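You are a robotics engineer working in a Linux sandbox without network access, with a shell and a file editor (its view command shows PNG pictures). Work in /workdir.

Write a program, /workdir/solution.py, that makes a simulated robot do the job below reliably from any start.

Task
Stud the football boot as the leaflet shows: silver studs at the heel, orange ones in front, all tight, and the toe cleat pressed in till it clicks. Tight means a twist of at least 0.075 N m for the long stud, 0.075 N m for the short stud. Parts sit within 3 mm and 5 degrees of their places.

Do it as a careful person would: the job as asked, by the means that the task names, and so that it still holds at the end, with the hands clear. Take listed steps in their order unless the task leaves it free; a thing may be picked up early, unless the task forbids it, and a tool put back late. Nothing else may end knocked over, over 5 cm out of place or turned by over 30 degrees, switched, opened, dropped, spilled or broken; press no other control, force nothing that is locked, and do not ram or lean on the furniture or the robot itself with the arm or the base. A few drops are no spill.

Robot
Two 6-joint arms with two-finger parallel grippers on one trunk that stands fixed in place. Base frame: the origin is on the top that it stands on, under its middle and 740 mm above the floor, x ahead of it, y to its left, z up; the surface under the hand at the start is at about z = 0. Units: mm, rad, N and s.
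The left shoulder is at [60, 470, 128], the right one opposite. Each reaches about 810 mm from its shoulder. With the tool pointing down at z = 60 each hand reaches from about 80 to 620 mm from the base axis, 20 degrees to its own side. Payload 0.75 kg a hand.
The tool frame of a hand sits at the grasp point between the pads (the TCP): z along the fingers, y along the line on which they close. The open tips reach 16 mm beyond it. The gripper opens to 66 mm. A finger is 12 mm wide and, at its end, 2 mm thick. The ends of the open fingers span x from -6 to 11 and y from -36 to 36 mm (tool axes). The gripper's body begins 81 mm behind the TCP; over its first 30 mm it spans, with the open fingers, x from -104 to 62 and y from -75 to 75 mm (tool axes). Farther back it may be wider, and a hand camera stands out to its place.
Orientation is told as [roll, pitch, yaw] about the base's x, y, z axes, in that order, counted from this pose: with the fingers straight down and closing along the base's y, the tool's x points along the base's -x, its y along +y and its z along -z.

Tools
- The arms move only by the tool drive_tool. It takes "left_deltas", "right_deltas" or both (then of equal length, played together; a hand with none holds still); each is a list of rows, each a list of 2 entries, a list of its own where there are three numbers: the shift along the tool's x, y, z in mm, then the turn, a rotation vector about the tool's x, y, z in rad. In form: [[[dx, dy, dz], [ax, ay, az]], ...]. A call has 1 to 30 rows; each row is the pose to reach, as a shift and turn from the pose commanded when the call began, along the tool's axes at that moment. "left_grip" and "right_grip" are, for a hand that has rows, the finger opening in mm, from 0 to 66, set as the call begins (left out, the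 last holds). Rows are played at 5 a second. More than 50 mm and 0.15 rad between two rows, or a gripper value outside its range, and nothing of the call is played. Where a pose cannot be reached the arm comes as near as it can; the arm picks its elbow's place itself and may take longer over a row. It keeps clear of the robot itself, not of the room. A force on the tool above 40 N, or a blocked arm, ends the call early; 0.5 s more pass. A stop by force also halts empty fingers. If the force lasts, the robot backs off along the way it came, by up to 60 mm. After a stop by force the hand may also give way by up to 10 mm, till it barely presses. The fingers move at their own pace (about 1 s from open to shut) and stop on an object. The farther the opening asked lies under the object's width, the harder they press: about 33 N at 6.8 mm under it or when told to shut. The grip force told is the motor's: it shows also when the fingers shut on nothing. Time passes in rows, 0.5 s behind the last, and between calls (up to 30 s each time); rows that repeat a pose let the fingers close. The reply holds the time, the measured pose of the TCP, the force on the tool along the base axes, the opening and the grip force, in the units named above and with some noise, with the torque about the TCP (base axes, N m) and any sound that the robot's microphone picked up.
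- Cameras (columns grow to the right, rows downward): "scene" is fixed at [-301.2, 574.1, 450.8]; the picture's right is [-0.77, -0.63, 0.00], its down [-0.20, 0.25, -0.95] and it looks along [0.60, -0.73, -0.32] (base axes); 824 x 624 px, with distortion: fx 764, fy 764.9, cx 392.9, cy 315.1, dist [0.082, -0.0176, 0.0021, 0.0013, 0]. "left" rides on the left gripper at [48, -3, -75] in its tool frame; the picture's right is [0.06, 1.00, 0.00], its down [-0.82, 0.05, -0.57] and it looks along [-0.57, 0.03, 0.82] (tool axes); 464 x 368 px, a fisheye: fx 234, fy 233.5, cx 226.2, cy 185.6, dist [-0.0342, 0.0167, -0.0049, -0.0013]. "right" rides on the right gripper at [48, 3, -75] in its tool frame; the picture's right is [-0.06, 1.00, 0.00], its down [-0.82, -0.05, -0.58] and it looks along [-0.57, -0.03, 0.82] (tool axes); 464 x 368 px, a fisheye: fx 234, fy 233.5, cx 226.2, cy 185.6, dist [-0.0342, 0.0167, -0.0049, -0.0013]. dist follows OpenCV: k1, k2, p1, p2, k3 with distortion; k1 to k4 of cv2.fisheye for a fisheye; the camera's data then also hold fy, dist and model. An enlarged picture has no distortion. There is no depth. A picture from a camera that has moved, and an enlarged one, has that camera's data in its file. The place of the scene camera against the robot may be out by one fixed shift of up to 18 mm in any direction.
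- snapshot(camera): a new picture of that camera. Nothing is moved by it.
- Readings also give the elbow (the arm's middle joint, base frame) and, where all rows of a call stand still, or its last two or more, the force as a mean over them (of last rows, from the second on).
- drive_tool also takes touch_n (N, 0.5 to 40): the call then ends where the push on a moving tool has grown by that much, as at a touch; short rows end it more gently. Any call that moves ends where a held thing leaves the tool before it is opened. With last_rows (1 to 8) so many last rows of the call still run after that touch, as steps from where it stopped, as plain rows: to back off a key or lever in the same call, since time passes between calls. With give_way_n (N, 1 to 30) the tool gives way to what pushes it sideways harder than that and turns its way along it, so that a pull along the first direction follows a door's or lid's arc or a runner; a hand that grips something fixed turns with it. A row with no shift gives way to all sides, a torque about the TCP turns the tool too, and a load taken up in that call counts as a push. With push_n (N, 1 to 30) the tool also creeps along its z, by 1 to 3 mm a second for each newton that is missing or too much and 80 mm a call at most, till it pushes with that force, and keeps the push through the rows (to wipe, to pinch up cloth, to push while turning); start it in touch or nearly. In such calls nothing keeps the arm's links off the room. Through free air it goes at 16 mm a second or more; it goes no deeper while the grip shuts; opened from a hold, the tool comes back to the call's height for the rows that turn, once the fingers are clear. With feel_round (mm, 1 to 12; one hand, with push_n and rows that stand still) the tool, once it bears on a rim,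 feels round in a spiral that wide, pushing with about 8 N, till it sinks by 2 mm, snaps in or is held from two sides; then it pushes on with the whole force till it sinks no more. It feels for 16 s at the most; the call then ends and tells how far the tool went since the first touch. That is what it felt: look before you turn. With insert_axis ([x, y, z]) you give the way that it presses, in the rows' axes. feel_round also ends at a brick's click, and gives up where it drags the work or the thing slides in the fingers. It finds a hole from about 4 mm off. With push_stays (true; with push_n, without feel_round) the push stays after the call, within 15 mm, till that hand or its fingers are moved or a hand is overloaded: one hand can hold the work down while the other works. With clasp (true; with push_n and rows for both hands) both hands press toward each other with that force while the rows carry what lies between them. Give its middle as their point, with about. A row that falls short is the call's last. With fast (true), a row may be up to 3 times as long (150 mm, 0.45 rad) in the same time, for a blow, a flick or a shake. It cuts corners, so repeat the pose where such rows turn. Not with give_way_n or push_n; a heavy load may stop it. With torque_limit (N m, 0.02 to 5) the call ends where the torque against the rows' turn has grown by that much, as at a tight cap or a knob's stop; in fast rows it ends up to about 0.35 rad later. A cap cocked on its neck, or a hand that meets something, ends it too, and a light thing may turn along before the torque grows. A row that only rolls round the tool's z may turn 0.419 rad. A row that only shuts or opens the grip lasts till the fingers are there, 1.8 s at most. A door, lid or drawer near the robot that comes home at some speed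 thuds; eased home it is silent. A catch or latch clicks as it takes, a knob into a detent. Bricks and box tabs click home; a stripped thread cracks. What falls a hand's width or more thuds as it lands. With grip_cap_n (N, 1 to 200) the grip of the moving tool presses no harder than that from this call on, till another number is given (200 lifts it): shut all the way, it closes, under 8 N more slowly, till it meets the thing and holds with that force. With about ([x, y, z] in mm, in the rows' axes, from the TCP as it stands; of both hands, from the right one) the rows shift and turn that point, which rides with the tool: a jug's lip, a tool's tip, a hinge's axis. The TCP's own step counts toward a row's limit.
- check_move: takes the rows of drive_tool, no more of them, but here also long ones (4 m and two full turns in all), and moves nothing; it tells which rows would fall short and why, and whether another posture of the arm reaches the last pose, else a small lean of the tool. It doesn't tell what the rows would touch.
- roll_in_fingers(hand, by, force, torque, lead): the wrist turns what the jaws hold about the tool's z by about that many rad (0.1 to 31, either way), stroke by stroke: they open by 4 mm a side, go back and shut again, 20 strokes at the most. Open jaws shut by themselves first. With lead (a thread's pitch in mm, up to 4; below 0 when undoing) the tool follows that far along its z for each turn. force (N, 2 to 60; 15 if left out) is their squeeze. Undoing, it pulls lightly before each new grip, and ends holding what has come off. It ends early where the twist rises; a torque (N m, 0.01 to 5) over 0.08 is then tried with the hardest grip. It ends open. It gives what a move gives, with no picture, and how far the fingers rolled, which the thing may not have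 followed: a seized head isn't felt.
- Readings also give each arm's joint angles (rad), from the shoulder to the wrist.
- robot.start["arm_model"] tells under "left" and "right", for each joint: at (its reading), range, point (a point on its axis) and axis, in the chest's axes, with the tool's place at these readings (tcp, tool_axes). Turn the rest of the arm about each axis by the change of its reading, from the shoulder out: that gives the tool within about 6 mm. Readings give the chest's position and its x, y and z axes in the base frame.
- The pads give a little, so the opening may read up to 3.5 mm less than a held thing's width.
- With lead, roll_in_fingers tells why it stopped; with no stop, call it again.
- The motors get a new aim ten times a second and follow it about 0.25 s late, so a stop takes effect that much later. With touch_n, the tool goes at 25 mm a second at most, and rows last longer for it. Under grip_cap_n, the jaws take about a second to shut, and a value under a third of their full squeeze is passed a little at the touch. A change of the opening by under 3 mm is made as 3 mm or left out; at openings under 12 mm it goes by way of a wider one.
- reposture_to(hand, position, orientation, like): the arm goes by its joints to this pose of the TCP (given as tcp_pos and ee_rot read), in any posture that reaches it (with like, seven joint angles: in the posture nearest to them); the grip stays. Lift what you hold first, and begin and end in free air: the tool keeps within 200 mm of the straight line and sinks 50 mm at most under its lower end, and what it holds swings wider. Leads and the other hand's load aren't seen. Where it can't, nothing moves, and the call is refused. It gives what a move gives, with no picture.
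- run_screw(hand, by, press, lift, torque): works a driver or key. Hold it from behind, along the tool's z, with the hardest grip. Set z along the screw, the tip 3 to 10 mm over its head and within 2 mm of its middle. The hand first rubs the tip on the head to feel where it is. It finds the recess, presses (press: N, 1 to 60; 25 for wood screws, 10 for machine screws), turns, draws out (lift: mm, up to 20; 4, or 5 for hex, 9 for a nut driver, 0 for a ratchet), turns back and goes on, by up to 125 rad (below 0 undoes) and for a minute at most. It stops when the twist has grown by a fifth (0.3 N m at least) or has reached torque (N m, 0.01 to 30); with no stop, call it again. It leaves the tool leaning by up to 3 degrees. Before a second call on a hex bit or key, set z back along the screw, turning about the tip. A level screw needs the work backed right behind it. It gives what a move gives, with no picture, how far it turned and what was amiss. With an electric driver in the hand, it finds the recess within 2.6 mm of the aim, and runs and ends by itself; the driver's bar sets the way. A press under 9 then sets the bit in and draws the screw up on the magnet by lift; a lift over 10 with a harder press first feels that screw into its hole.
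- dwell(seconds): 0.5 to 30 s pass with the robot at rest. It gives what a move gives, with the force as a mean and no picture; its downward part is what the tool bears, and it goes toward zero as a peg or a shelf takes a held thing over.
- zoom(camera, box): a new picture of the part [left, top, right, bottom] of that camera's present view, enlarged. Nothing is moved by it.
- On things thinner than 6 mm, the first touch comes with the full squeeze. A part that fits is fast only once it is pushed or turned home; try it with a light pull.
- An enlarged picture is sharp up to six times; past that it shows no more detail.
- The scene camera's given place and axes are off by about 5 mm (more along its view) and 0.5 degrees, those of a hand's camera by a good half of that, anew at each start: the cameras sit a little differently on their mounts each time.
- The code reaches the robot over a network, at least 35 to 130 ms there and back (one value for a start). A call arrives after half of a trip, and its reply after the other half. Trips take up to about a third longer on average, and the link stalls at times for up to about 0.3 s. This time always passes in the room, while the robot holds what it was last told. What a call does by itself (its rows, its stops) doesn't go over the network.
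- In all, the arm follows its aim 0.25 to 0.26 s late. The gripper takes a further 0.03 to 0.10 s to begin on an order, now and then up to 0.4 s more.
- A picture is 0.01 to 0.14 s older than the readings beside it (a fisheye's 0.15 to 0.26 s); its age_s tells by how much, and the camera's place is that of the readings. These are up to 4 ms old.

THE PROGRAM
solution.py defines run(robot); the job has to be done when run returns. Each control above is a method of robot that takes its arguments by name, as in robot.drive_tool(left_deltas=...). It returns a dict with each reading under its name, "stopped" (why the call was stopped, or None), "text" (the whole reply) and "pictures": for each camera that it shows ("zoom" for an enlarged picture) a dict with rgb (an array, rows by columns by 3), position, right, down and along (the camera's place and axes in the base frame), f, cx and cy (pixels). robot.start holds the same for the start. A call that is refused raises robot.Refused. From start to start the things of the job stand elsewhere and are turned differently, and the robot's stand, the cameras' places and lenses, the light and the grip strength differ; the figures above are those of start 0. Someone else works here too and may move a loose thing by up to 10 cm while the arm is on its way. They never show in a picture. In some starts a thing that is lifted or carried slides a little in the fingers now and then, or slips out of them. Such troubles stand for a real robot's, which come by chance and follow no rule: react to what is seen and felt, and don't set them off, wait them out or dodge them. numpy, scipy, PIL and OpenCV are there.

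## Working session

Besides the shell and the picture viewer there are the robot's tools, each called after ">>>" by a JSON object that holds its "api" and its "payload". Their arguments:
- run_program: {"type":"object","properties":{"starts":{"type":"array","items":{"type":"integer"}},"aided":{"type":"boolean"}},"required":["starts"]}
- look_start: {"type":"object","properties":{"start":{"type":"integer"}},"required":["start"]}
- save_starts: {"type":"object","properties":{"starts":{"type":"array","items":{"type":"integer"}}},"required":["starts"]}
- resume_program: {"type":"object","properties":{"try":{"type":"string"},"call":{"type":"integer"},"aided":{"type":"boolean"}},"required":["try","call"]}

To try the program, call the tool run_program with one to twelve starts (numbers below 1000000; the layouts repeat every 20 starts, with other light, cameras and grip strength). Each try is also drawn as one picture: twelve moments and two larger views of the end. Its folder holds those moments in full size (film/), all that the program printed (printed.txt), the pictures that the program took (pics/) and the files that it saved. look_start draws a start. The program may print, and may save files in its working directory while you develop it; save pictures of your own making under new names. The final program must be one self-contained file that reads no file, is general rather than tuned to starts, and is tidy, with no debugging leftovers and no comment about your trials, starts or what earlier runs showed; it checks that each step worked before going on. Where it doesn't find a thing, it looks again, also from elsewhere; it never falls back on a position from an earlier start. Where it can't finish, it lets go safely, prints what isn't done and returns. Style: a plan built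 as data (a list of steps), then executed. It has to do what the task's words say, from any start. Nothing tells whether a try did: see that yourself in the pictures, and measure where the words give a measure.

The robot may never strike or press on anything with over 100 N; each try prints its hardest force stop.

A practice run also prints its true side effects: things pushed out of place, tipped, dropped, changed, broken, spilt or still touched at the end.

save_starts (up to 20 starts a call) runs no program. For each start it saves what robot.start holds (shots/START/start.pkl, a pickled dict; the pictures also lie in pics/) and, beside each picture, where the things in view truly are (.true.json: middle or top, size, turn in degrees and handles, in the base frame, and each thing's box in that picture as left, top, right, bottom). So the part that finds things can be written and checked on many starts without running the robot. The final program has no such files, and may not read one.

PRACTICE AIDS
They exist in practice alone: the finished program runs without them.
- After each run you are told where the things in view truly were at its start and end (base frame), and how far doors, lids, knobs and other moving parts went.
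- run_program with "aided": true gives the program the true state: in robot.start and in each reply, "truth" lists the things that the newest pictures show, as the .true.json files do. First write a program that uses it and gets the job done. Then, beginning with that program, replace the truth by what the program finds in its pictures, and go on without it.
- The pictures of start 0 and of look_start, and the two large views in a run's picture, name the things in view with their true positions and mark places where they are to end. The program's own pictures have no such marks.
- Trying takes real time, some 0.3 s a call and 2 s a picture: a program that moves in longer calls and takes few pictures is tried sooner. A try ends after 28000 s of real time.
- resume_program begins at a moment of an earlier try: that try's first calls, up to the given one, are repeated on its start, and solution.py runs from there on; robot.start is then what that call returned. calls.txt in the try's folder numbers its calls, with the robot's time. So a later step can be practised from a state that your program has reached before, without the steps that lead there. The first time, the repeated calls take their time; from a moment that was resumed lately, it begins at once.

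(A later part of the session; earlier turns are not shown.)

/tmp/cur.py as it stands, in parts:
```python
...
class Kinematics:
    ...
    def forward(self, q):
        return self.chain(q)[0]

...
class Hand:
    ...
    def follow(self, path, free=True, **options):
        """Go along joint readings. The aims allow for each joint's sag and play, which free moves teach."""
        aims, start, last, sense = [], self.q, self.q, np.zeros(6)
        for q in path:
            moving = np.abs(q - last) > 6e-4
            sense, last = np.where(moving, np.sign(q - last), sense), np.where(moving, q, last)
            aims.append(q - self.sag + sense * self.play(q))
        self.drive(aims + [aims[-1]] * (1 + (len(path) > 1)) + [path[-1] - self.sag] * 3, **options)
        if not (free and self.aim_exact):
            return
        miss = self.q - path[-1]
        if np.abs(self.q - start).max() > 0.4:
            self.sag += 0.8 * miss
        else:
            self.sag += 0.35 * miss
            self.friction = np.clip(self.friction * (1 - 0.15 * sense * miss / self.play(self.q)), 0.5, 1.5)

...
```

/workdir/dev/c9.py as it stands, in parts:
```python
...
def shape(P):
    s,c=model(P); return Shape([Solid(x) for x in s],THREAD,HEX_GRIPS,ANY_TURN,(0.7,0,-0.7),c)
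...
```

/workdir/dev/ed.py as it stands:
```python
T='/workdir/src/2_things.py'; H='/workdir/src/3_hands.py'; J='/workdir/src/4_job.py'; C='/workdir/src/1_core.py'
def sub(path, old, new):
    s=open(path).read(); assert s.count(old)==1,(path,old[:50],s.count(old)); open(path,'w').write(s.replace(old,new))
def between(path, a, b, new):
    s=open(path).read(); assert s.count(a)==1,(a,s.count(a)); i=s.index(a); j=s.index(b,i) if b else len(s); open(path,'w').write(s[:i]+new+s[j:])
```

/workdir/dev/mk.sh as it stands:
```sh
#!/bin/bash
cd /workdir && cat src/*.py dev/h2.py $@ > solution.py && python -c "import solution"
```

View /workdir/pics/m.png

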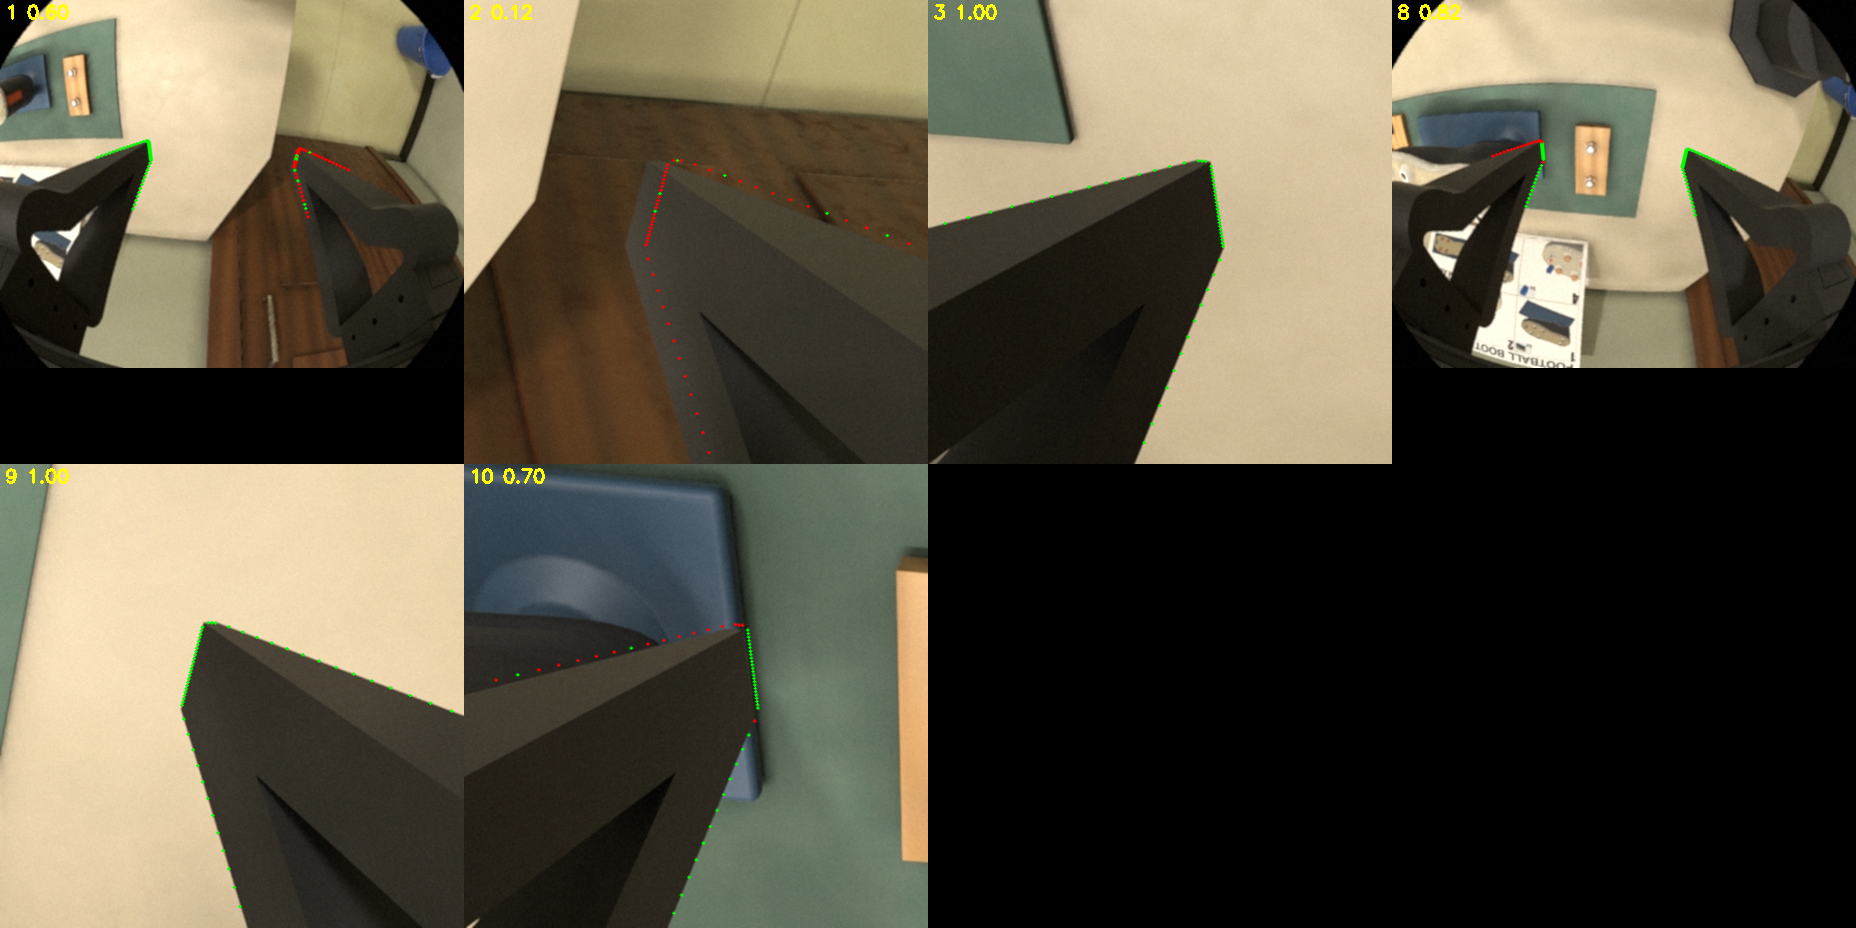

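```bash
cd /workdir && PYTHONPATH=dev python - <<'EOF'
from ed import *
sub(H,"""        if not (free and self.aim_exact):
            return
        miss = self.q - path[-1]
        if np.abs(self.q - start).max() > 0.4:
""","""        if not free:
            return
        miss = self.q - path[-1]
        if not self.aim_exact:
            self.aim = self.arm.forward(path[-1] - self.sag + 0.7 * miss)
        elif np.abs(self.q - start).max() > 0.4:
""")
EOF
cat src/*.py > /tmp/cur.py; python - <<'EOF'
import ast,re,collections
s=open('/tmp/cur.py').read(); t=ast.parse(s)
names=collections.Counter(re.findall(r'[A-Za-z_]\w*',s))
defs=set()
for n in ast.walk(t):
    if isinstance(n,(ast.FunctionDef,ast.ClassDef)): 
        defs.add(n.name)
    if isinstance(n,ast.Name) and isinstance(n.ctx,ast.Store): defs.add(n.id)
    if isinstance(n,ast.Attribute) and isinstance(n.ctx,ast.Store): defs.add(n.attr)
    if isinstance(n,ast.alias): defs.add(n.asname or n.name)
print([d for d in defs if names[d]<2])
for n in ast.walk(t):
    if isinstance(n,ast.FunctionDef):
        used={x.id for x in ast.walk(n) if isinstance(x,ast.Name) and isinstance(x.ctx,ast.Load)}
        un=[a.arg for a in n.args.args if a.arg not in used and a.arg!='self']
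        st=[x.id for x in ast.walk(n) if isinstance(x,ast.Name) and isinstance(x.ctx,ast.Store) and x.id not in used and x.id!='_']
        if un or st: print(n.name,un,st)
print(max(map(len,s.split('\n'))), sum(len(l)>120 for l in s.split('\n')))
EOF
grep -c "does not get to its place" runs/024_*/log.txt | tr '\n' ' '; grep -n "SETBACK" runs/024_*/log.txt | grep -v "get to its place" | cut -c1-140
```

```text
['__add__', '__len__', 'run']
focus ['side'] []
127 16
runs/024_start201/log.txt:1 runs/024_start202/log.txt:2 runs/024_start204/log.txt:0 runs/024_start206/log.txt:1 runs/024_start207/log.txt:0 runs/024_start208/log.txt:0 runs/024_start209/log.txt:1 runs/024_start210/log.txt:1 runs/024_start214/log.txt:1 runs/024_start215/log.txt:0 runs/024_start216/log.txt:0 runs/024_start219/log.txt:0 runs/024_start215/log.txt:10:  22   23.9 !! SETBACK the left hand's fingertips are not seen well
```

```bash
cd /workdir && dev/mk.sh && python -c "import ast;ast.parse(open('solution.py').read())"
```

```text
(no output)
```

>>> {"api": "run_program", "payload": {"starts": [300,303,305,311,312,313,317,318,301,302,309,314]}}

```text
start 300: the program ran to its end; ended at 1255 s after 744 calls; force stops 0; side effects: none; picture: runs/025_start300/film.png
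truly, at the start (base frame, mm): mounted football boot middle [220.0, 5.0, 85.0], turned -65.0 degrees; long stud middle [255.0, 240.0, 25.0], turned -90.0 degrees; long stud middle [195.0, 240.0, 25.0], turned -90.0 degrees; short stud middle [270.0, -180.0, 23.0], turned -90.0 degrees; short stud middle [215.0, -180.0, 23.0], turned -90.0 degrees; short stud middle [270.0, -235.0, 23.0], turned -90.0 degrees; short stud middle [215.0, -235.0, 23.0], turned -90.0 degrees; toe cleat middle [160.0, -207.0, 24.0], turned -90.0 degrees; stud kit board middle [225.0, 25.0, 10.0], turned -90.0 degrees; stud leaflet middle [520.0, 25.0, 133.0], turned -90.0 degrees
truly, at the end (base frame, mm): mounted football boot middle [220.0, 6.0, 85.0], turned -65.0 degrees; long stud middle [198.0, 102.0, 168.0], turned -66.0 degrees; long stud middle [160.0, 84.0, 168.0], turned -171.0 degrees; short stud middle [220.0, -73.0, 166.0], turned 85.0 degrees; short stud middle [202.0, -27.0, 166.0], turned -5.0 degrees; short stud middle [276.0, -47.0, 166.0], turned -51.0 degrees; short stud middle [258.0, -1.0, 166.0], turned -66.0 degrees; toe cleat middle [262.0, -97.0, 164.0], turned -65.0 degrees
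 744 1254.5 END real 1350.67

start 303: the program ran to its end; ended at 1198 s after 740 calls; force stops 0; side effects: none; picture: runs/025_start303/film.png
truly, at the start (base frame, mm): mounted football boot middle [212.0, -1.0, 85.0], turned -112.0 degrees; long stud middle [255.0, 190.0, 25.0], turned -90.0 degrees; long stud middle [195.0, 190.0, 25.0], turned -90.0 degrees; short stud middle [270.0, -230.0, 23.0], turned -90.0 degrees; short stud middle [215.0, -230.0, 23.0], turned -90.0 degrees; short stud middle [270.0, -285.0, 23.0], turned -90.0 degrees; short stud middle [215.0, -285.0, 23.0], turned -90.0 degrees; toe cleat middle [160.0, -257.0, 24.0], turned -90.0 degrees; stud leaflet middle [520.0, -25.0, 133.0], turned -90.0 degrees; stud kit board middle [225.0, -25.0, 10.0], turned -90.0 degrees
truly, at the end (base frame, mm): mounted football boot middle [212.0, 0.0, 85.0], turned -112.0 degrees; long stud middle [228.0, 97.0, 168.0], turned 38.0 degrees; long stud middle [267.0, 81.0, 168.0], turned 83.0 degrees; short stud middle [211.0, -77.0, 166.0], turned 158.0 degrees; short stud middle [154.0, -54.0, 166.0], turned -37.0 degrees; short stud middle [233.0, -32.0, 166.0], turned -97.0 degrees; short stud middle [175.0, -9.0, 166.0], turned -126.0 degrees; toe cleat middle [165.0, -102.0, 164.0], turned -112.0 degrees
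 740 1197.6 END real 1277.92

start 305: the program ran to its end; ended at 1361 s after 770 calls; force stops 0; side effects: none; picture: runs/025_start305/film.png
truly, at the start (base frame, mm): mounted football boot middle [194.0, 45.0, 85.0], turned 85.0 degrees; long stud middle [244.0, 227.0, 25.0], turned -88.0 degrees; long stud middle [184.0, 225.0, 25.0], turned -88.0 degrees; short stud middle [272.0, -192.0, 23.0], turned -88.0 degrees; short stud middle [217.0, -194.0, 23.0], turned -88.0 degrees; short stud middle [274.0, -247.0, 23.0], turned -88.0 degrees; short stud middle [219.0, -249.0, 23.0], turned -88.0 degrees; toe cleat middle [163.0, -223.0, 24.0], turned -88.0 degrees; stud kit board middle [221.0, 11.0, 10.0], turned -88.0 degrees; stud leaflet middle [520.0, 26.0, 133.0], turned -92.0 degrees
truly, at the end (base frame, mm): mounted football boot middle [194.0, 45.0, 85.0], turned 85.0 degrees; long stud middle [165.0, -49.0, 168.0], turned -96.0 degrees; long stud middle [207.0, -53.0, 168.0], turned -64.0 degrees; short stud middle [165.0, 69.0, 166.0], turned 10.0 degrees; short stud middle [227.0, 64.0, 166.0], turned 145.0 degrees; short stud middle [172.0, 118.0, 166.0], turned -95.0 degrees; short stud middle [234.0, 113.0, 166.0], turned 130.0 degrees; toe cleat middle [209.0, 155.0, 164.0], turned -95.0 degrees
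 770 1361.1 END real 1461.20

start 311: the program ran to its end; ended at 285 s after 169 calls; force stops 0; side effects: none; picture: runs/025_start311/film.png
truly, at the start (base frame, mm): mounted football boot middle [224.0, -97.0, 83.0], turned -179.0 degrees; long stud middle [301.0, 191.0, 25.0], turned -89.0 degrees; long stud middle [241.0, 191.0, 25.0], turned -89.0 degrees; short stud middle [321.0, -228.0, 23.0], turned -89.0 degrees; short stud middle [266.0, -229.0, 23.0], turned -89.0 degrees; short stud middle [322.0, -283.0, 23.0], turned -89.0 degrees; short stud middle [267.0, -284.0, 23.0], turned -89.0 degrees; toe cleat middle [212.0, -257.0, 24.0], turned -89.0 degrees; stud kit board middle [274.0, -24.0, 10.0], turned -89.0 degrees; stud leaflet middle [573.0, -44.0, 133.0], turned -89.0 degrees
truly, at the end (base frame, mm): mounted football boot middle [224.0, -97.0, 83.0], turned -179.0 degrees; long stud middle [301.0, 191.0, 25.0], turned -89.0 degrees; long stud middle [241.0, 190.0, 25.0], turned -89.0 degrees; short stud middle [321.0, -228.0, 23.0], turned -89.0 degrees; short stud middle [266.0, -229.0, 23.0], turned -89.0 degrees; short stud middle [322.0, -283.0, 23.0], turned -89.0 degrees; short stud middle [267.0, -284.0, 23.0], turned -89.0 degrees; toe cleat middle [212.0, -257.0, 24.0], turned -89.0 degrees
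insert silver stud: the boot is not where it was
insert silver stud: the boot is not where it was
insert silver stud: the boot is not where it was
insert silver stud: the boot is not where it was
insert silver stud: the boot is not where it was
insert silver stud: the boot is not where it was
insert silver stud: the boot is not where it was
insert silver stud: the boot is not where it was
insert silver stud: the boot is not where it was
Not done: one silver stud is not put in.
Not done: one silver stud is not put in.
Not done: one orange stud is not put in.
Not done: one orange stud is not put in.
Not done: one orange stud is not put in.
Not done: one orange stud is not put in.
Not done: one toe cleat is not put in.
 169  285.2 END real 278.80

start 312: the program ran to its end; ended at 1257 s after 736 calls; force stops 0; side effects: none; picture: runs/025_start312/film.png
truly, at the start (base frame, mm): mounted football boot middle [302.0, 94.0, 85.0], turned -141.0 degrees; long stud middle [355.0, 290.0, 25.0], turned -90.0 degrees; long stud middle [295.0, 290.0, 25.0], turned -90.0 degrees; short stud middle [370.0, -130.0, 23.0], turned -90.0 degrees; short stud middle [315.0, -130.0, 23.0], turned -90.0 degrees; short stud middle [370.0, -185.0, 23.0], turned -90.0 degrees; short stud middle [315.0, -185.0, 23.0], turned -90.0 degrees; toe cleat middle [260.0, -157.0, 24.0], turned -90.0 degrees; stud kit board middle [325.0, 75.0, 10.0], turned -90.0 degrees; stud leaflet middle [620.0, 75.0, 133.0], turned -90.0 degrees
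truly, at the end (base frame, mm): mounted football boot middle [303.0, 93.0, 85.0], turned -140.0 degrees; long stud middle [364.0, 171.0, 168.0], turned 69.0 degrees; long stud middle [390.0, 138.0, 168.0], turned 114.0 degrees; short stud middle [266.0, 26.0, 166.0], turned 144.0 degrees; short stud middle [226.0, 73.0, 166.0], turned 172.0 degrees; short stud middle [306.0, 55.0, 166.0], turned -156.0 degrees; short stud middle [266.0, 103.0, 166.0], turned 174.0 degrees; toe cleat middle [214.0, 26.0, 164.0], turned 41.0 degrees
 736 1257.4 END real 1331.25

start 313: the program ran to its end; ended at 1367 s after 799 calls; force stops 0; side effects: none; picture: runs/025_start313/film.png
truly, at the start (base frame, mm): mounted football boot middle [277.0, 84.0, 85.0], turned 9.0 degrees; long stud middle [305.0, 190.0, 25.0], turned -90.0 degrees; long stud middle [245.0, 190.0, 25.0], turned -90.0 degrees; short stud middle [320.0, -230.0, 23.0], turned -90.0 degrees; short stud middle [265.0, -230.0, 23.0], turned -90.0 degrees; short stud middle [320.0, -285.0, 23.0], turned -90.0 degrees; short stud middle [265.0, -285.0, 23.0], turned -90.0 degrees; toe cleat middle [210.0, -257.0, 24.0], turned -90.0 degrees; stud kit board middle [275.0, -25.0, 10.0], turned -90.0 degrees; stud leaflet middle [570.0, -26.0, 133.0], turned -88.0 degrees
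truly, at the end (base frame, mm): mounted football boot middle [279.0, 84.0, 85.0], turned 9.0 degrees; long stud middle [180.0, 89.0, 168.0], turned -172.0 degrees; long stud middle [187.0, 48.0, 168.0], turned -156.0 degrees; short stud middle [305.0, 57.0, 166.0], turned -52.0 degrees; short stud middle [355.0, 61.0, 166.0], turned -51.0 degrees; short stud middle [295.0, 118.0, 166.0], turned -51.0 degrees; short stud middle [345.0, 123.0, 166.0], turned -37.0 degrees; toe cleat middle [390.0, 95.0, 164.0], turned 9.0 degrees
insert toe cleat: the toe cleat has not gone into its place
 799 1367.3 END real 1464.70

start 317: the program ran to its end; ended at 1360 s after 800 calls; force stops 0; side effects: none; picture: runs/025_start317/film.png
truly, at the start (base frame, mm): mounted football boot middle [249.0, -11.0, 83.0], turned -171.0 degrees; long stud middle [305.0, 190.0, 25.0], turned -90.0 degrees; long stud middle [245.0, 190.0, 25.0], turned -90.0 degrees; short stud middle [320.0, -230.0, 23.0], turned -90.0 degrees; short stud middle [265.0, -230.0, 23.0], turned -90.0 degrees; short stud middle [320.0, -285.0, 23.0], turned -90.0 degrees; short stud middle [265.0, -285.0, 23.0], turned -90.0 degrees; toe cleat middle [210.0, -257.0, 24.0], turned -90.0 degrees; stud kit board middle [275.0, -25.0, 10.0], turned -90.0 degrees; stud leaflet middle [570.0, 49.0, 133.0], turned -88.0 degrees
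truly, at the end (base frame, mm): mounted football boot middle [249.0, -11.0, 83.0], turned -171.0 degrees; long stud middle [340.0, 25.0, 168.0], turned -141.0 degrees; long stud middle [346.0, -16.0, 168.0], turned 39.0 degrees; short stud middle [182.0, -50.0, 164.0], turned 129.0 degrees; short stud middle [231.0, -45.0, 165.0], turned -36.0 degrees; short stud middle [172.0, 11.0, 164.0], turned 144.0 degrees; short stud middle [221.0, 16.0, 165.0], turned 174.0 degrees; toe cleat middle [137.0, -23.0, 162.0], turned 9.0 degrees
 800 1359.8 END real 1399.11

start 318: the program ran to its end; ended at 1253 s after 741 calls; force stops 0; side effects: none; picture: runs/025_start318/film.png
truly, at the start (base frame, mm): mounted football boot middle [233.0, -57.0, 83.0], turned 162.0 degrees; long stud middle [305.0, 190.0, 25.0], turned -90.0 degrees; long stud middle [245.0, 190.0, 25.0], turned -90.0 degrees; short stud middle [320.0, -230.0, 23.0], turned -90.0 degrees; short stud middle [265.0, -230.0, 23.0], turned -90.0 degrees; short stud middle [320.0, -285.0, 23.0], turned -90.0 degrees; short stud middle [265.0, -285.0, 23.0], turned -90.0 degrees; toe cleat middle [210.0, -257.0, 24.0], turned -90.0 degrees; stud kit board middle [275.0, -25.0, 10.0], turned -90.0 degrees; stud leaflet middle [570.0, -19.0, 133.0], turned -92.0 degrees
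truly, at the end (base frame, mm): mounted football boot middle [231.0, -56.0, 83.0], turned 163.0 degrees; long stud middle [328.0, -65.0, 168.0], turned -153.0 degrees; long stud middle [315.0, -105.0, 168.0], turned 43.0 degrees; short stud middle [200.0, -79.0, 164.0], turned 131.0 degrees; short stud middle [153.0, -61.0, 164.0], turned -62.0 degrees; short stud middle [218.0, -20.0, 165.0], turned 87.0 degrees; short stud middle [172.0, -2.0, 164.0], turned 178.0 degrees; toe cleat middle [125.0, -17.0, 162.0], turned -17.0 degrees
 741 1253.2 END real 1318.67

start 301: the program ran to its end; ended at 1257 s after 743 calls; force stops 0; side effects: none; picture: runs/025_start301/film.png
truly, at the start (base frame, mm): mounted football boot middle [305.0, -25.0, 85.0], turned -90.0 degrees; long stud middle [355.0, 190.0, 25.0], turned -90.0 degrees; long stud middle [295.0, 190.0, 25.0], turned -90.0 degrees; short stud middle [370.0, -230.0, 23.0], turned -90.0 degrees; short stud middle [315.0, -230.0, 23.0], turned -90.0 degrees; short stud middle [370.0, -285.0, 23.0], turned -90.0 degrees; short stud middle [315.0, -285.0, 23.0], turned -90.0 degrees; toe cleat middle [260.0, -257.0, 24.0], turned -90.0 degrees; stud kit board middle [325.0, -25.0, 10.0], turned -90.0 degrees; stud leaflet middle [620.0, -25.0, 133.0], turned -90.0 degrees
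truly, at the end (base frame, mm): mounted football boot middle [306.0, -24.0, 85.0], turned -90.0 degrees; long stud middle [285.0, 73.0, 168.0], turned 179.0 degrees; long stud middle [327.0, 73.0, 168.0], turned 104.0 degrees; short stud middle [272.0, -95.0, 166.0], turned 30.0 degrees; short stud middle [334.0, -95.0, 166.0], turned 120.0 degrees; short stud middle [275.0, -46.0, 166.0], turned -105.0 degrees; short stud middle [337.0, -46.0, 166.0], turned -30.0 degrees; toe cleat middle [300.0, -135.0, 164.0], turned -90.0 degrees
 743 1256.5 END real 1338.37

start 302: the program ran to its end; ended at 1237 s after 727 calls; force stops 0; side effects: none; picture: runs/025_start302/film.png
truly, at the start (base frame, mm): mounted football boot middle [259.0, 72.0, 85.0], turned -95.0 degrees; long stud middle [240.0, 241.0, 25.0], turned -89.0 degrees; short stud middle [323.0, -177.0, 23.0], turned -89.0 degrees; short stud middle [268.0, -178.0, 23.0], turned -89.0 degrees; short stud middle [324.0, -232.0, 23.0], turned -89.0 degrees; short stud middle [269.0, -233.0, 23.0], turned -89.0 degrees; toe cleat middle [214.0, -207.0, 24.0], turned -89.0 degrees; stud kit board middle [274.0, 27.0, 10.0], turned -89.0 degrees; stud leaflet middle [570.0, 25.0, 133.0], turned -90.0 degrees
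truly, at the end (base frame, mm): mounted football boot middle [260.0, 71.0, 85.0], turned -95.0 degrees; long stud middle [248.0, 169.0, 168.0], turned 70.0 degrees; long stud middle [290.0, 165.0, 168.0], turned 115.0 degrees; short stud middle [220.0, 3.0, 166.0], turned 160.0 degrees; short stud middle [281.0, -3.0, 166.0], turned -21.0 degrees; short stud middle [227.0, 52.0, 166.0], turned -155.0 degrees; short stud middle [289.0, 46.0, 166.0], turned -96.0 degrees; toe cleat middle [244.0, -39.0, 164.0], turned -95.0 degrees
 727 1237.0 END real 1308.64

start 309: the program ran to its end; ended at 1279 s after 758 calls; force stops 0; side effects: none; picture: runs/025_start309/film.png
truly, at the start (base frame, mm): mounted football boot middle [258.0, -27.0, 85.0], turned -7.0 degrees; long stud middle [305.0, 290.0, 25.0], turned -90.0 degrees; long stud middle [245.0, 290.0, 25.0], turned -90.0 degrees; short stud middle [320.0, -130.0, 23.0], turned -90.0 degrees; short stud middle [265.0, -130.0, 23.0], turned -90.0 degrees; short stud middle [320.0, -185.0, 23.0], turned -90.0 degrees; short stud middle [265.0, -185.0, 23.0], turned -90.0 degrees; toe cleat middle [210.0, -158.0, 24.0], turned -90.0 degrees; stud kit board middle [275.0, 75.0, 10.0], turned -90.0 degrees; stud leaflet middle [570.0, 75.0, 133.0], turned -90.0 degrees
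truly, at the end (base frame, mm): mounted football boot middle [256.0, -30.0, 85.0], turned -7.0 degrees; long stud middle [163.0, 2.0, 168.0], turned 8.0 degrees; long stud middle [157.0, -40.0, 167.0], turned -69.0 degrees; short stud middle [273.0, -65.0, 165.0], turned 112.0 degrees; short stud middle [322.0, -74.0, 166.0], turned 128.0 degrees; short stud middle [281.0, -4.0, 167.0], turned -128.0 degrees; short stud middle [330.0, -13.0, 167.0], turned 119.0 degrees; toe cleat middle [365.0, -52.0, 165.0], turned -7.0 degrees
insert orange stud: the orange stud has not gone into its place
 758 1278.9 END real 1359.07

start 314: the program ran to its end; ended at 1344 s after 762 calls; force stops 0; side effects: none; picture: runs/025_start314/film.png
truly, at the start (base frame, mm): mounted football boot middle [258.0, 37.0, 85.0], turned -5.0 degrees; long stud middle [305.0, 190.0, 25.0], turned -90.0 degrees; long stud middle [245.0, 190.0, 25.0], turned -90.0 degrees; short stud middle [320.0, -230.0, 23.0], turned -90.0 degrees; short stud middle [265.0, -230.0, 23.0], turned -90.0 degrees; short stud middle [320.0, -285.0, 23.0], turned -90.0 degrees; short stud middle [265.0, -285.0, 23.0], turned -90.0 degrees; toe cleat middle [210.0, -257.0, 24.0], turned -90.0 degrees; stud kit board middle [275.0, -25.0, 10.0], turned -90.0 degrees; stud leaflet middle [570.0, -25.0, 133.0], turned -90.0 degrees
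truly, at the end (base frame, mm): mounted football boot middle [258.0, 33.0, 84.0], turned -5.0 degrees; long stud middle [163.0, 62.0, 166.0], turned 10.0 degrees; long stud middle [160.0, 20.0, 166.0], turned -110.0 degrees; short stud middle [277.0, 0.0, 165.0], turned -171.0 degrees; short stud middle [326.0, -7.0, 166.0], turned 99.0 degrees; short stud middle [282.0, 62.0, 165.0], turned -110.0 degrees; short stud middle [331.0, 55.0, 166.0], turned -125.0 degrees; toe cleat middle [368.0, 18.0, 164.0], turned 176.0 degrees
 762 1344.1 END real 1403.55
```

```bash
cd /workdir && head -70 runs/025_start311/log.txt | cut -c1-200
```

```text
   3    0.0    calibrate left False [ 47.22  -3.3  -75.08]
   4    1.1    renew r [-0.    0.    0.3  -2.    2.   -0.01]
   4    1.1    renew r [-0.    0.    0.3  -2.    2.   -0.01]
   6    4.7    renew l [-0.3 -0.  -0.  -0.  -2.   1. ]
   6    4.7    renew l [-0.3 -0.  -0.  -0.  -2.   1. ]
  10    8.2    calibrate left True [ 49.02  -0.72 -76.42]
  13    8.2    calibrate right True [ 44.43   2.68 -75.39]
  13    8.2 LOCATE boot
  15   12.6    find l boot True pose [207.58 -99.85 162.85 177.99   0.7 ]
  15   12.6 LOCATE kit board
  17   16.8    find l kit board True pose [255.19 -30.44   0.    -1.8    0.  ]
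  17   16.8 ALIGN right hand
  20   24.0    track r boot True share 0.91 n 281 step [-12.08 -10.31  -0.08] pose [ 222.2   -98.68  162.88 -177.95    0.92]
  20   24.0 ALIGN left hand
  23   34.5    track l boot True share 0.98 n 190 step [ 0.9  -1.   -0.42] pose [ 222.23  -98.4   162.79 -178.17    0.87]
  23   34.5 INSERT silver stud
  23   34.5    off_seat [ 274.04 -142.68]
  23   34.5    off_seat [ 319.33 -142.68]
  23   34.5    off_seat [ 258.14 -142.68]
  23   34.5    off_seat [ 327.12 -142.68]
  23   34.5    off_seat [ 268.44 -142.68]
  23   34.5 TAKE silver stud 
  23   34.5    route silver stud ('right', array([-4.6 , -7.96, 16.89, 60.  , 28.  ]), 16.0)
  27   52.8    track r kit board True share 1.00 n 192 step [ 2.92 -1.35  2.55] pose [272.77 -23.21   0.01   1.25   0.  ]
  29   55.5    track r kit board True share 1.00 n 167 step [ 0.52 -0.54  0.51] pose [272.19 -23.     0.01   1.14   0.01]
  31   57.8    track r kit board True share 1.00 n 128 step [-0.03 -0.02  0.28] pose [271.99 -22.95   0.01   1.1    0.01]
  32   57.8    measure silver stud share 0.99 step [-0.14 -0.07  0.39  0.17  0.1  -0.05] local [-30.14 214.93  20.39  -0.05   0.2 ] in tool [-6.27 -0.37 32.12] []
  33   60.4    settle r [-0.15  0.07  1.37]
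  34   60.4    measure silver stud share 0.98 step [0.05 0.01 0.06 0.11 0.01 0.01] local [-30.09 214.94  20.45  -0.04   0.11] in tool [-0.38  0.21 20.42] []
  35   62.1    trim r [-0.64  0.4   1.63] sag [-0.35 29.29 11.79  3.06 -3.02 -2.21] fr [0.99 0.95 1.42 1.04 1.1  1.01]
  36   63.7    trim r [-0.55 -0.04  1.41] sag [ 0.   29.77  8.95  3.02  0.17 -2.75] fr [1.06 0.95 1.5  1.04 1.4  0.92]
  37   65.3    trim r [-0.73 -0.14 -0.49] sag [ 0.45 29.28 10.45  2.58 -0.62 -2.52] fr [1.16 0.95 1.42 1.04 1.33 0.88]
  37   65.3    settle r [-0.73 -0.14 -0.49]
  38   67.0    grip (5.0, 4) q7 -2.89 F [-2.0, -9.7, -0.1] T [0.19, -0.06, -0.02] gap 15.00 25.80
  40   70.2    measure silver stud share 0.95 step [ 0.27  0.51  0.71  0.05 -0.24 -0.17] local [ 1.03 -0.02 18.88 63.05 27.84] in tool [ 1.03 -0.02 18.88] []
  40   70.2 LODGE silver stud 
  42   74.7    track r boot True share 0.87 n 67 step [ 1.45  1.29 -0.75] pose [ 220.42  -95.33  162.83 -178.79    0.77]
  44   76.8    measure silver stud share 0.92 step [-0.04 -0.04 -0.11 -0.2   0.09  0.01] local [ 0.93 -0.03 18.95 63.07 28.05] in tool [ 0.93 -0.03 18.95] []
  45   76.8    track r boot True share 0.67 n 63 step [ 0.57 -0.31 -1.18] pose [ 220.23  -95.2   162.67 -178.81    0.76]
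  47   81.1    trim r [0.49 0.02 2.26] sag [-0.13 20.53  8.83  3.26 -1.33  2.18] fr [0.97 1.05 0.96 1.34 0.96 0.77]
  48   82.7    trim r [ 0.09 -0.2   0.97] sag [-0.23 20.67  7.53  3.27  0.25  2.8 ] fr [0.99 1.05 1.03 1.34 1.11 0.67]
  49   84.2    trim r [0.02 0.15 0.86] sag [-0.15 20.16  7.28  3.15  0.21  2.25] fr [0.99 1.05 1.04 1.34 1.11 0.57]
  50   85.8    trim r [-0.19  0.08 -1.95] sag [-0.25 20.14  9.37  3.66 -2.09  1.  ] fr [0.99 1.05 0.93 1.34 0.89 0.79]
  51   87.4    trim r [-0.02 -0.67 -0.94] sag [-0.51 20.12 10.48  3.8  -2.38  0.08] fr [0.99 1.05 0.99 1.34 0.92 0.95]
  51   87.4    settle r [-0.02 -0.67 -0.94]
  52   87.4    track r boot False share 0.48 n 53 step [ 0.11 -0.48 -0.41] pose [ 220.23  -95.2   162.67 -178.81    0.76]
  52   87.4    track r boot False share 0.51 n 63 step [0.07 0.24 0.98] pose [ 220.23  -95.2   162.67 -178.81    0.76]
  52   87.4    find r boot False pose [ 220.23  -95.2   162.67 -178.81    0.76]
  52   87.4 !! SETBACK the boot is not where it was
  52   87.4 RECOVER
  53   90.5 LOCATE boot
  55   94.9    find r boot True pose [ 221.01  -95.09  162.7  -178.93    0.81]
  55   94.9 INSERT silver stud
  55   94.9 LODGE silver stud 
  57   99.8    track r boot True share 0.78 n 64 step [1.2  0.85 0.06] pose [ 220.    -95.42  162.94 -178.71    0.67]
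  59  101.6    measure silver stud share 0.92 step [-0.01 -0.03 -0.   -0.02 -0.01  0.02] local [ 0.9  -0.02 18.94 63.05 28.06] in tool [ 0.9  -0.02 18.94] []
  60  101.6    track r boot True share 0.74 n 60 step [0.33 0.15 0.06] pose [ 219.41  -95.76  162.89 -178.6     0.73]
  62  105.8    trim r [-0.39 -1.09 -0.36] sag [-1.11 21.52  5.31  1.46  1.14 -2.06] fr [1.14 0.98 0.89 1.36 1.03 0.93]
  63  107.4    trim r [-0.06 -0.45 -0.17] sag [-1.16 21.57  5.5   1.38  1.64 -0.91] fr [1.14 0.98 0.9  1.36 1.08 1.13]
  63  107.4    settle r [-0.06 -0.45 -0.17]
  64  107.4    track r boot False share 0.45 n 54 step [-0.1  -0.61 -0.58] pose [ 219.41  -95.76  162.89 -178.6     0.73]
  64  107.4    track r boot False share 0.47 n 54 step [-0.08 -0.22 -0.3 ] pose [ 219.41  -95.76  162.89 -178.6     0.73]
  64  107.4    find r boot False pose [ 219.41  -95.76  162.89 -178.6     0.73]
  64  107.4 !! SETBACK the boot is not where it was
  64  107.4 RECOVER
  65  110.5 LOCATE boot
  67  114.8    find r boot True pose [ 220.57  -93.97  163.05 -178.64    0.56]
  67  114.8 INSERT silver stud
  67  114.8 LODGE silver stud 
  69  119.8    track r boot True share 0.83 n 66 step [1.22 1.55 0.01] pose [ 219.48  -94.82  163.23 -178.49    0.49]
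```

```bash
cd /workdir && grep -n "SETBACK" runs/025_*/log.txt | grep -v start311 | cut -c1-150
```

```text
runs/025_start309/log.txt:254: 258  438.4 !! SETBACK the orange stud has not gone into its place
runs/025_start313/log.txt:724: 739 1285.3 !! SETBACK the toe cleat has not gone into its place
```

```bash
cd /workdir && python dev/rp.py 025_start311 42,45,52,64 - 2.0 2>&1 | tail -2; python - <<'EOF'
import cv2
im=cv2.imread('/workdir/pics/m.png'); print(im.shape)
h,w=im.shape[:2]
import numpy as np
cv2.imwrite('/workdir/pics/m2.png',np.vstack([im[:,:w//2],im[:,w//2:]]))
EOF
```

```text
insert silver stud: the boot is not where it was
shown
(736, 3712, 3)
```

View /workdir/pics/m2.png

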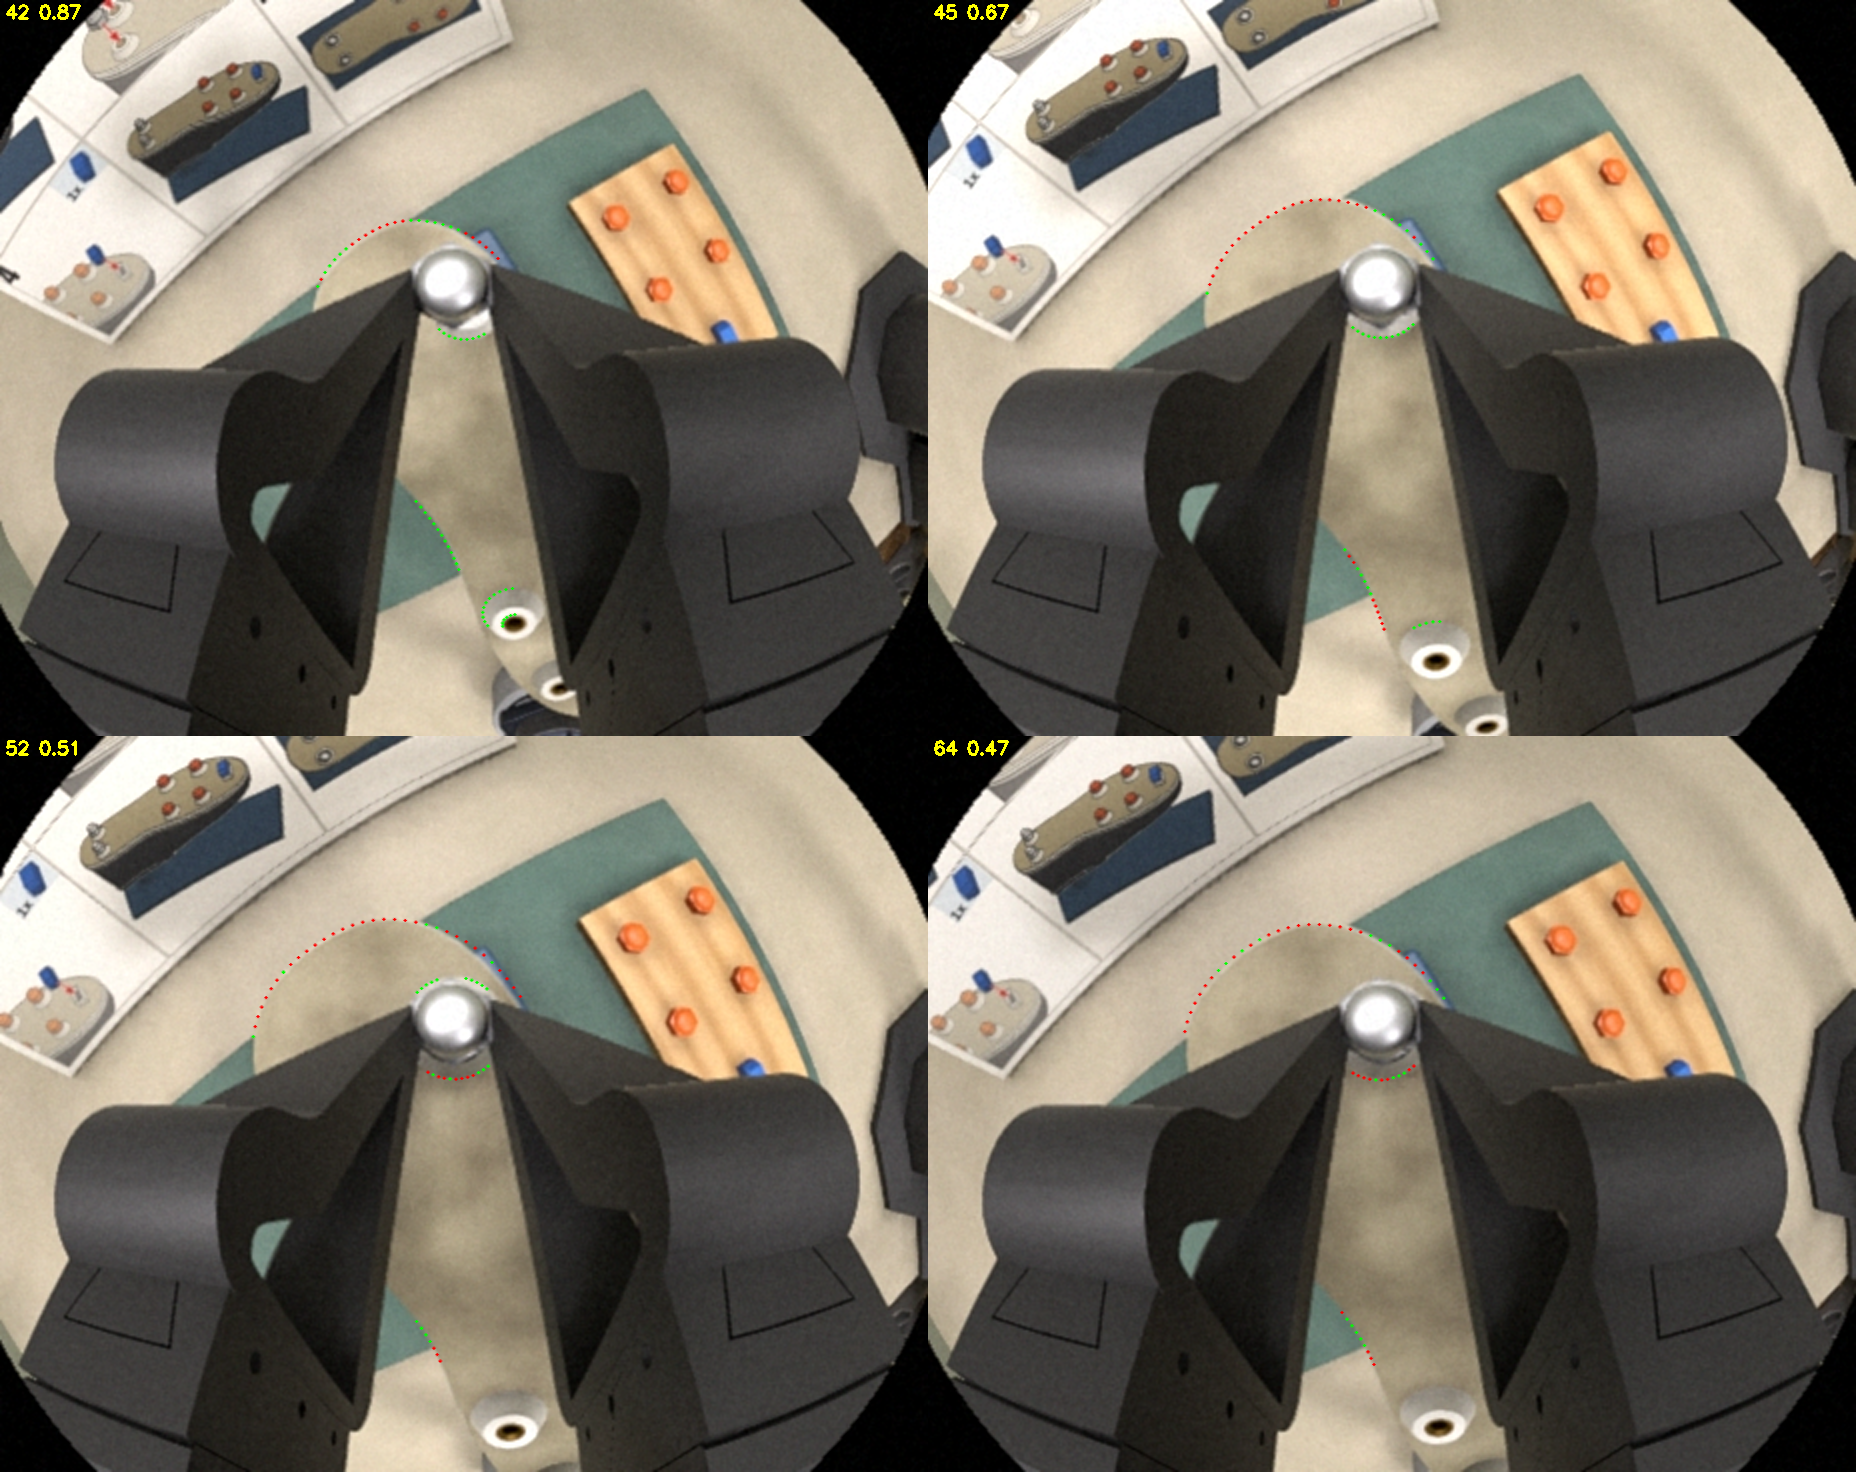

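```bash
cd /workdir && sed -n 222,275p runs/025_start309/log.txt | cut -c1-175
```

```text
 229  393.7    off_seat [ 126.5  -140.72]
 229  393.7    off_seat [ 129.36 -140.72]
 229  393.7 TAKE orange stud 
 229  393.7    route orange stud ('right', array([  4.18,   0.  ,  17.72, 180.  ,   8.  ]), 16.0)
 229  393.7    renew l [ 0.73 -0.77  1.77 -2.   -0.   -0.  ]
 229  393.7    renew l [ 0.73 -0.77  1.77 -2.   -0.   -0.  ]
 232  402.3    track r kit board True share 0.95 n 369 step [-6.15 -1.07 -1.76] pose [277.5   73.7   -0.03   0.15   0.06]
 234  404.9    track r kit board True share 0.98 n 406 step [0.35 0.92 0.72] pose [277.81  73.71  -0.04   0.19   0.05]
 236  407.2    track r kit board True share 0.92 n 420 step [-0.71 -0.44 -0.02] pose [277.78  73.64  -0.03   0.19   0.05]
 237  407.2    measure orange stud share 0.99 step [ 0.17  0.01 -0.09 -0.1  -0.06  0.06] local [  -9.83 -259.99   19.91    0.06    0.12] in tool [-1.45 -1.15 41.6 ] []
 239  411.5    trim r [0.62 0.57 0.17] sag [ 0.67 17.39  7.59 -1.05  3.2  -0.53] fr [1.12 1.03 1.08 0.82 0.76 1.38]
 239  411.5    settle r [0.62 0.57 0.17]
 240  411.5    measure orange stud share 0.99 step [ 0.16  0.4   0.15 -0.1  -0.1   0.02] local [  -9.67 -259.58   20.05    0.08    0.14] in tool [ 2.15 -0.16 18.21] []
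 240  411.5    settle r [0.46 0.16 0.03]
 241  413.4    grip (5.0, 4) q7 0.75 F [-3.3, -2.7, 0.3] T [0.14, -0.11, -0.01] gap 14.80 30.20
 243  416.5    measure orange stud share 1.00 step [-0.45 -0.04 -0.12 -0.23  0.27 -0.14] local [   2.1    -0.04   18.31 -179.86    7.74] in tool [ 2.1  -0.04 18.31] []
 243  416.5 LODGE orange stud 
 246  425.0    track r boot True share 0.97 n 202 step [ 0.07 -2.2   0.32] pose [257.89 -30.5  162.86  -7.16   1.06]
 248  426.8    measure orange stud share 0.97 step [ 0.   -0.01 -0.05  0.02  0.05  0.01] local [   2.09   -0.06   18.36 -179.87    7.68] in tool [ 2.09 -0.06 18.36] []
 249  426.8    track r boot True share 0.93 n 182 step [ 0.28 -0.05  0.43] pose [258.   -30.62 162.82  -7.18   1.07]
 250  429.4    trim r [-1.28 -1.21 -2.88] sag [-0.04 29.96  9.45 -0.22  0.73 -1.51] fr [1.09 1.09 0.7  0.7  0.57 1.17]
 251  431.4    trim r [-0.65 -0.09  0.21] sag [-0.01 29.98  9.08  0.57  1.67 -0.4 ] fr [1.1  1.09 0.68 0.7  0.57 0.98]
 252  432.9    trim r [ 0.47 -0.27  0.62] sag [-0.35 29.91  8.5   0.53  2.11  0.32] fr [1.03 1.09 0.71 0.7  0.61 1.1 ]
 253  434.5    trim r [ 0.45 -0.05 -0.79] sag [-0.9  29.87  9.46  1.2   1.   -0.43] fr [1.14 1.09 0.66 0.7  0.51 0.97]
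 254  436.1    trim r [ 0.05  0.05 -0.29] sag [-0.89 29.8   9.93  1.16  0.49 -0.68] fr [1.14 1.09 0.69 0.7  0.56 1.02]
 254  436.1    settle r [ 0.05  0.05 -0.29]
 255  436.1    track r boot True share 0.89 n 178 step [ 0.16 -0.1  -0.11] pose [258.14 -30.7  162.8   -7.2    1.07]
 255  436.1    off_seat [ 0.28 10.  ]
 256  438.4    trim r [-0.62  0.01  1.24] sag [-0.89 29.8   9.93  1.16  0.49 -0.68] fr [1.14 1.09 0.69 0.7  0.56 1.02]
 257  438.4    track r boot True share 0.86 n 194 step [ 0.98  2.58 -0.69] pose [258.38 -29.63 162.8   -7.14   1.14]
 258  438.4    measure orange stud share 0.92 step [-0.21 -0.02  0.12 -0.1   0.88  0.38] local [  2.31  -0.07  18.27 179.75   6.81] in tool [ 2.31 -0.07 18.27] []
 258  438.4    off_seat [2.95 6.14]
 258  438.4 !! SETBACK the orange stud has not gone into its place
 258  438.4 RECOVER
 259  441.0 INSERT orange stud
 259  441.0 LODGE orange stud 
 261  442.6    track r boot True share 0.97 n 200 step [-1.29 -2.38  0.41] pose [256.72 -31.38 162.74  -7.28   1.14]
 263  444.8    measure orange stud share 0.97 step [ 1.03 -0.    0.21  0.    0.23  1.82] local [  1.31  -0.07  17.94 177.91   6.58] in tool [ 1.31 -0.07 17.94] []
 264  444.8    track r boot True share 0.98 n 202 step [0.61 0.24 0.14] pose [256.89 -31.45 162.7   -7.23   1.15]
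 266  448.6    trim r [0.55 1.25 1.94] sag [-0.21 22.45 15.46  0.95 -2.29 -1.94] fr [0.97 1.14 0.96 0.66 1.   0.82]
 267  450.1    trim r [-1.07 -0.59 -0.76] sag [-0.05 21.81 17.33  1.61 -2.26 -1.2 ] fr [0.97 1.14 0.86 0.66 1.   0.7 ]
 268  451.7    trim r [0.45 1.63 4.54] sag [ 0.14 21.94 12.    1.78 -0.65 -0.25] fr [1.01 1.14 0.57 0.66 1.15 0.86]
 269  453.6    trim r [ 0.11  0.92 -1.26] sag [ 0.49 21.76 13.93  1.49 -3.68  1.02] fr [1.08 1.14 0.5  0.66 0.86 1.07]
 270  455.2    trim r [-0.11  0.48 -1.06] sag [ 0.77 22.02 14.74  1.36 -4.87  2.16] fr [1.14 1.14 0.54 0.66 0.97 1.27]
 270  455.2    settle r [-0.11  0.48 -1.06]
 271  455.2    track r boot True share 0.89 n 178 step [0.05 0.23 0.14] pose [257.08 -31.34 162.7   -7.28   1.16]
 271  455.2    off_seat [0.5  8.93]
 272  457.3    trim r [1.8  0.19 0.35] sag [ 0.77 22.02 14.74  1.36 -4.87  2.16] fr [1.14 1.14 0.54 0.66 0.97 1.27]
 273  457.3    track r boot True share 0.87 n 173 step [ 0.31 -0.29  0.1 ] pose [257.25 -31.63 162.71  -7.31   1.15]
 274  457.3    measure orange stud share 1.00 step [ 2.12 -0.04  0.22 -0.01  0.27 -0.39] local [ -0.77  -0.04  17.48 178.31   6.31] in tool [-0.77 -0.04 17.48] []
 274  457.3    off_seat [0.47 4.83]
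 275  458.7    grip (28.0,) q7 -2.49 F [-0.8, -2.4, -1.4] T [-0.03, -0.04, -0.03] gap 28.00 0.00
 276  461.1 SCREW orange stud
 278  462.6    track r boot True share 0.89 n 264 step [0.01 0.29 0.88] pose [257.87 -31.45 162.78  -7.17   1.15]
```

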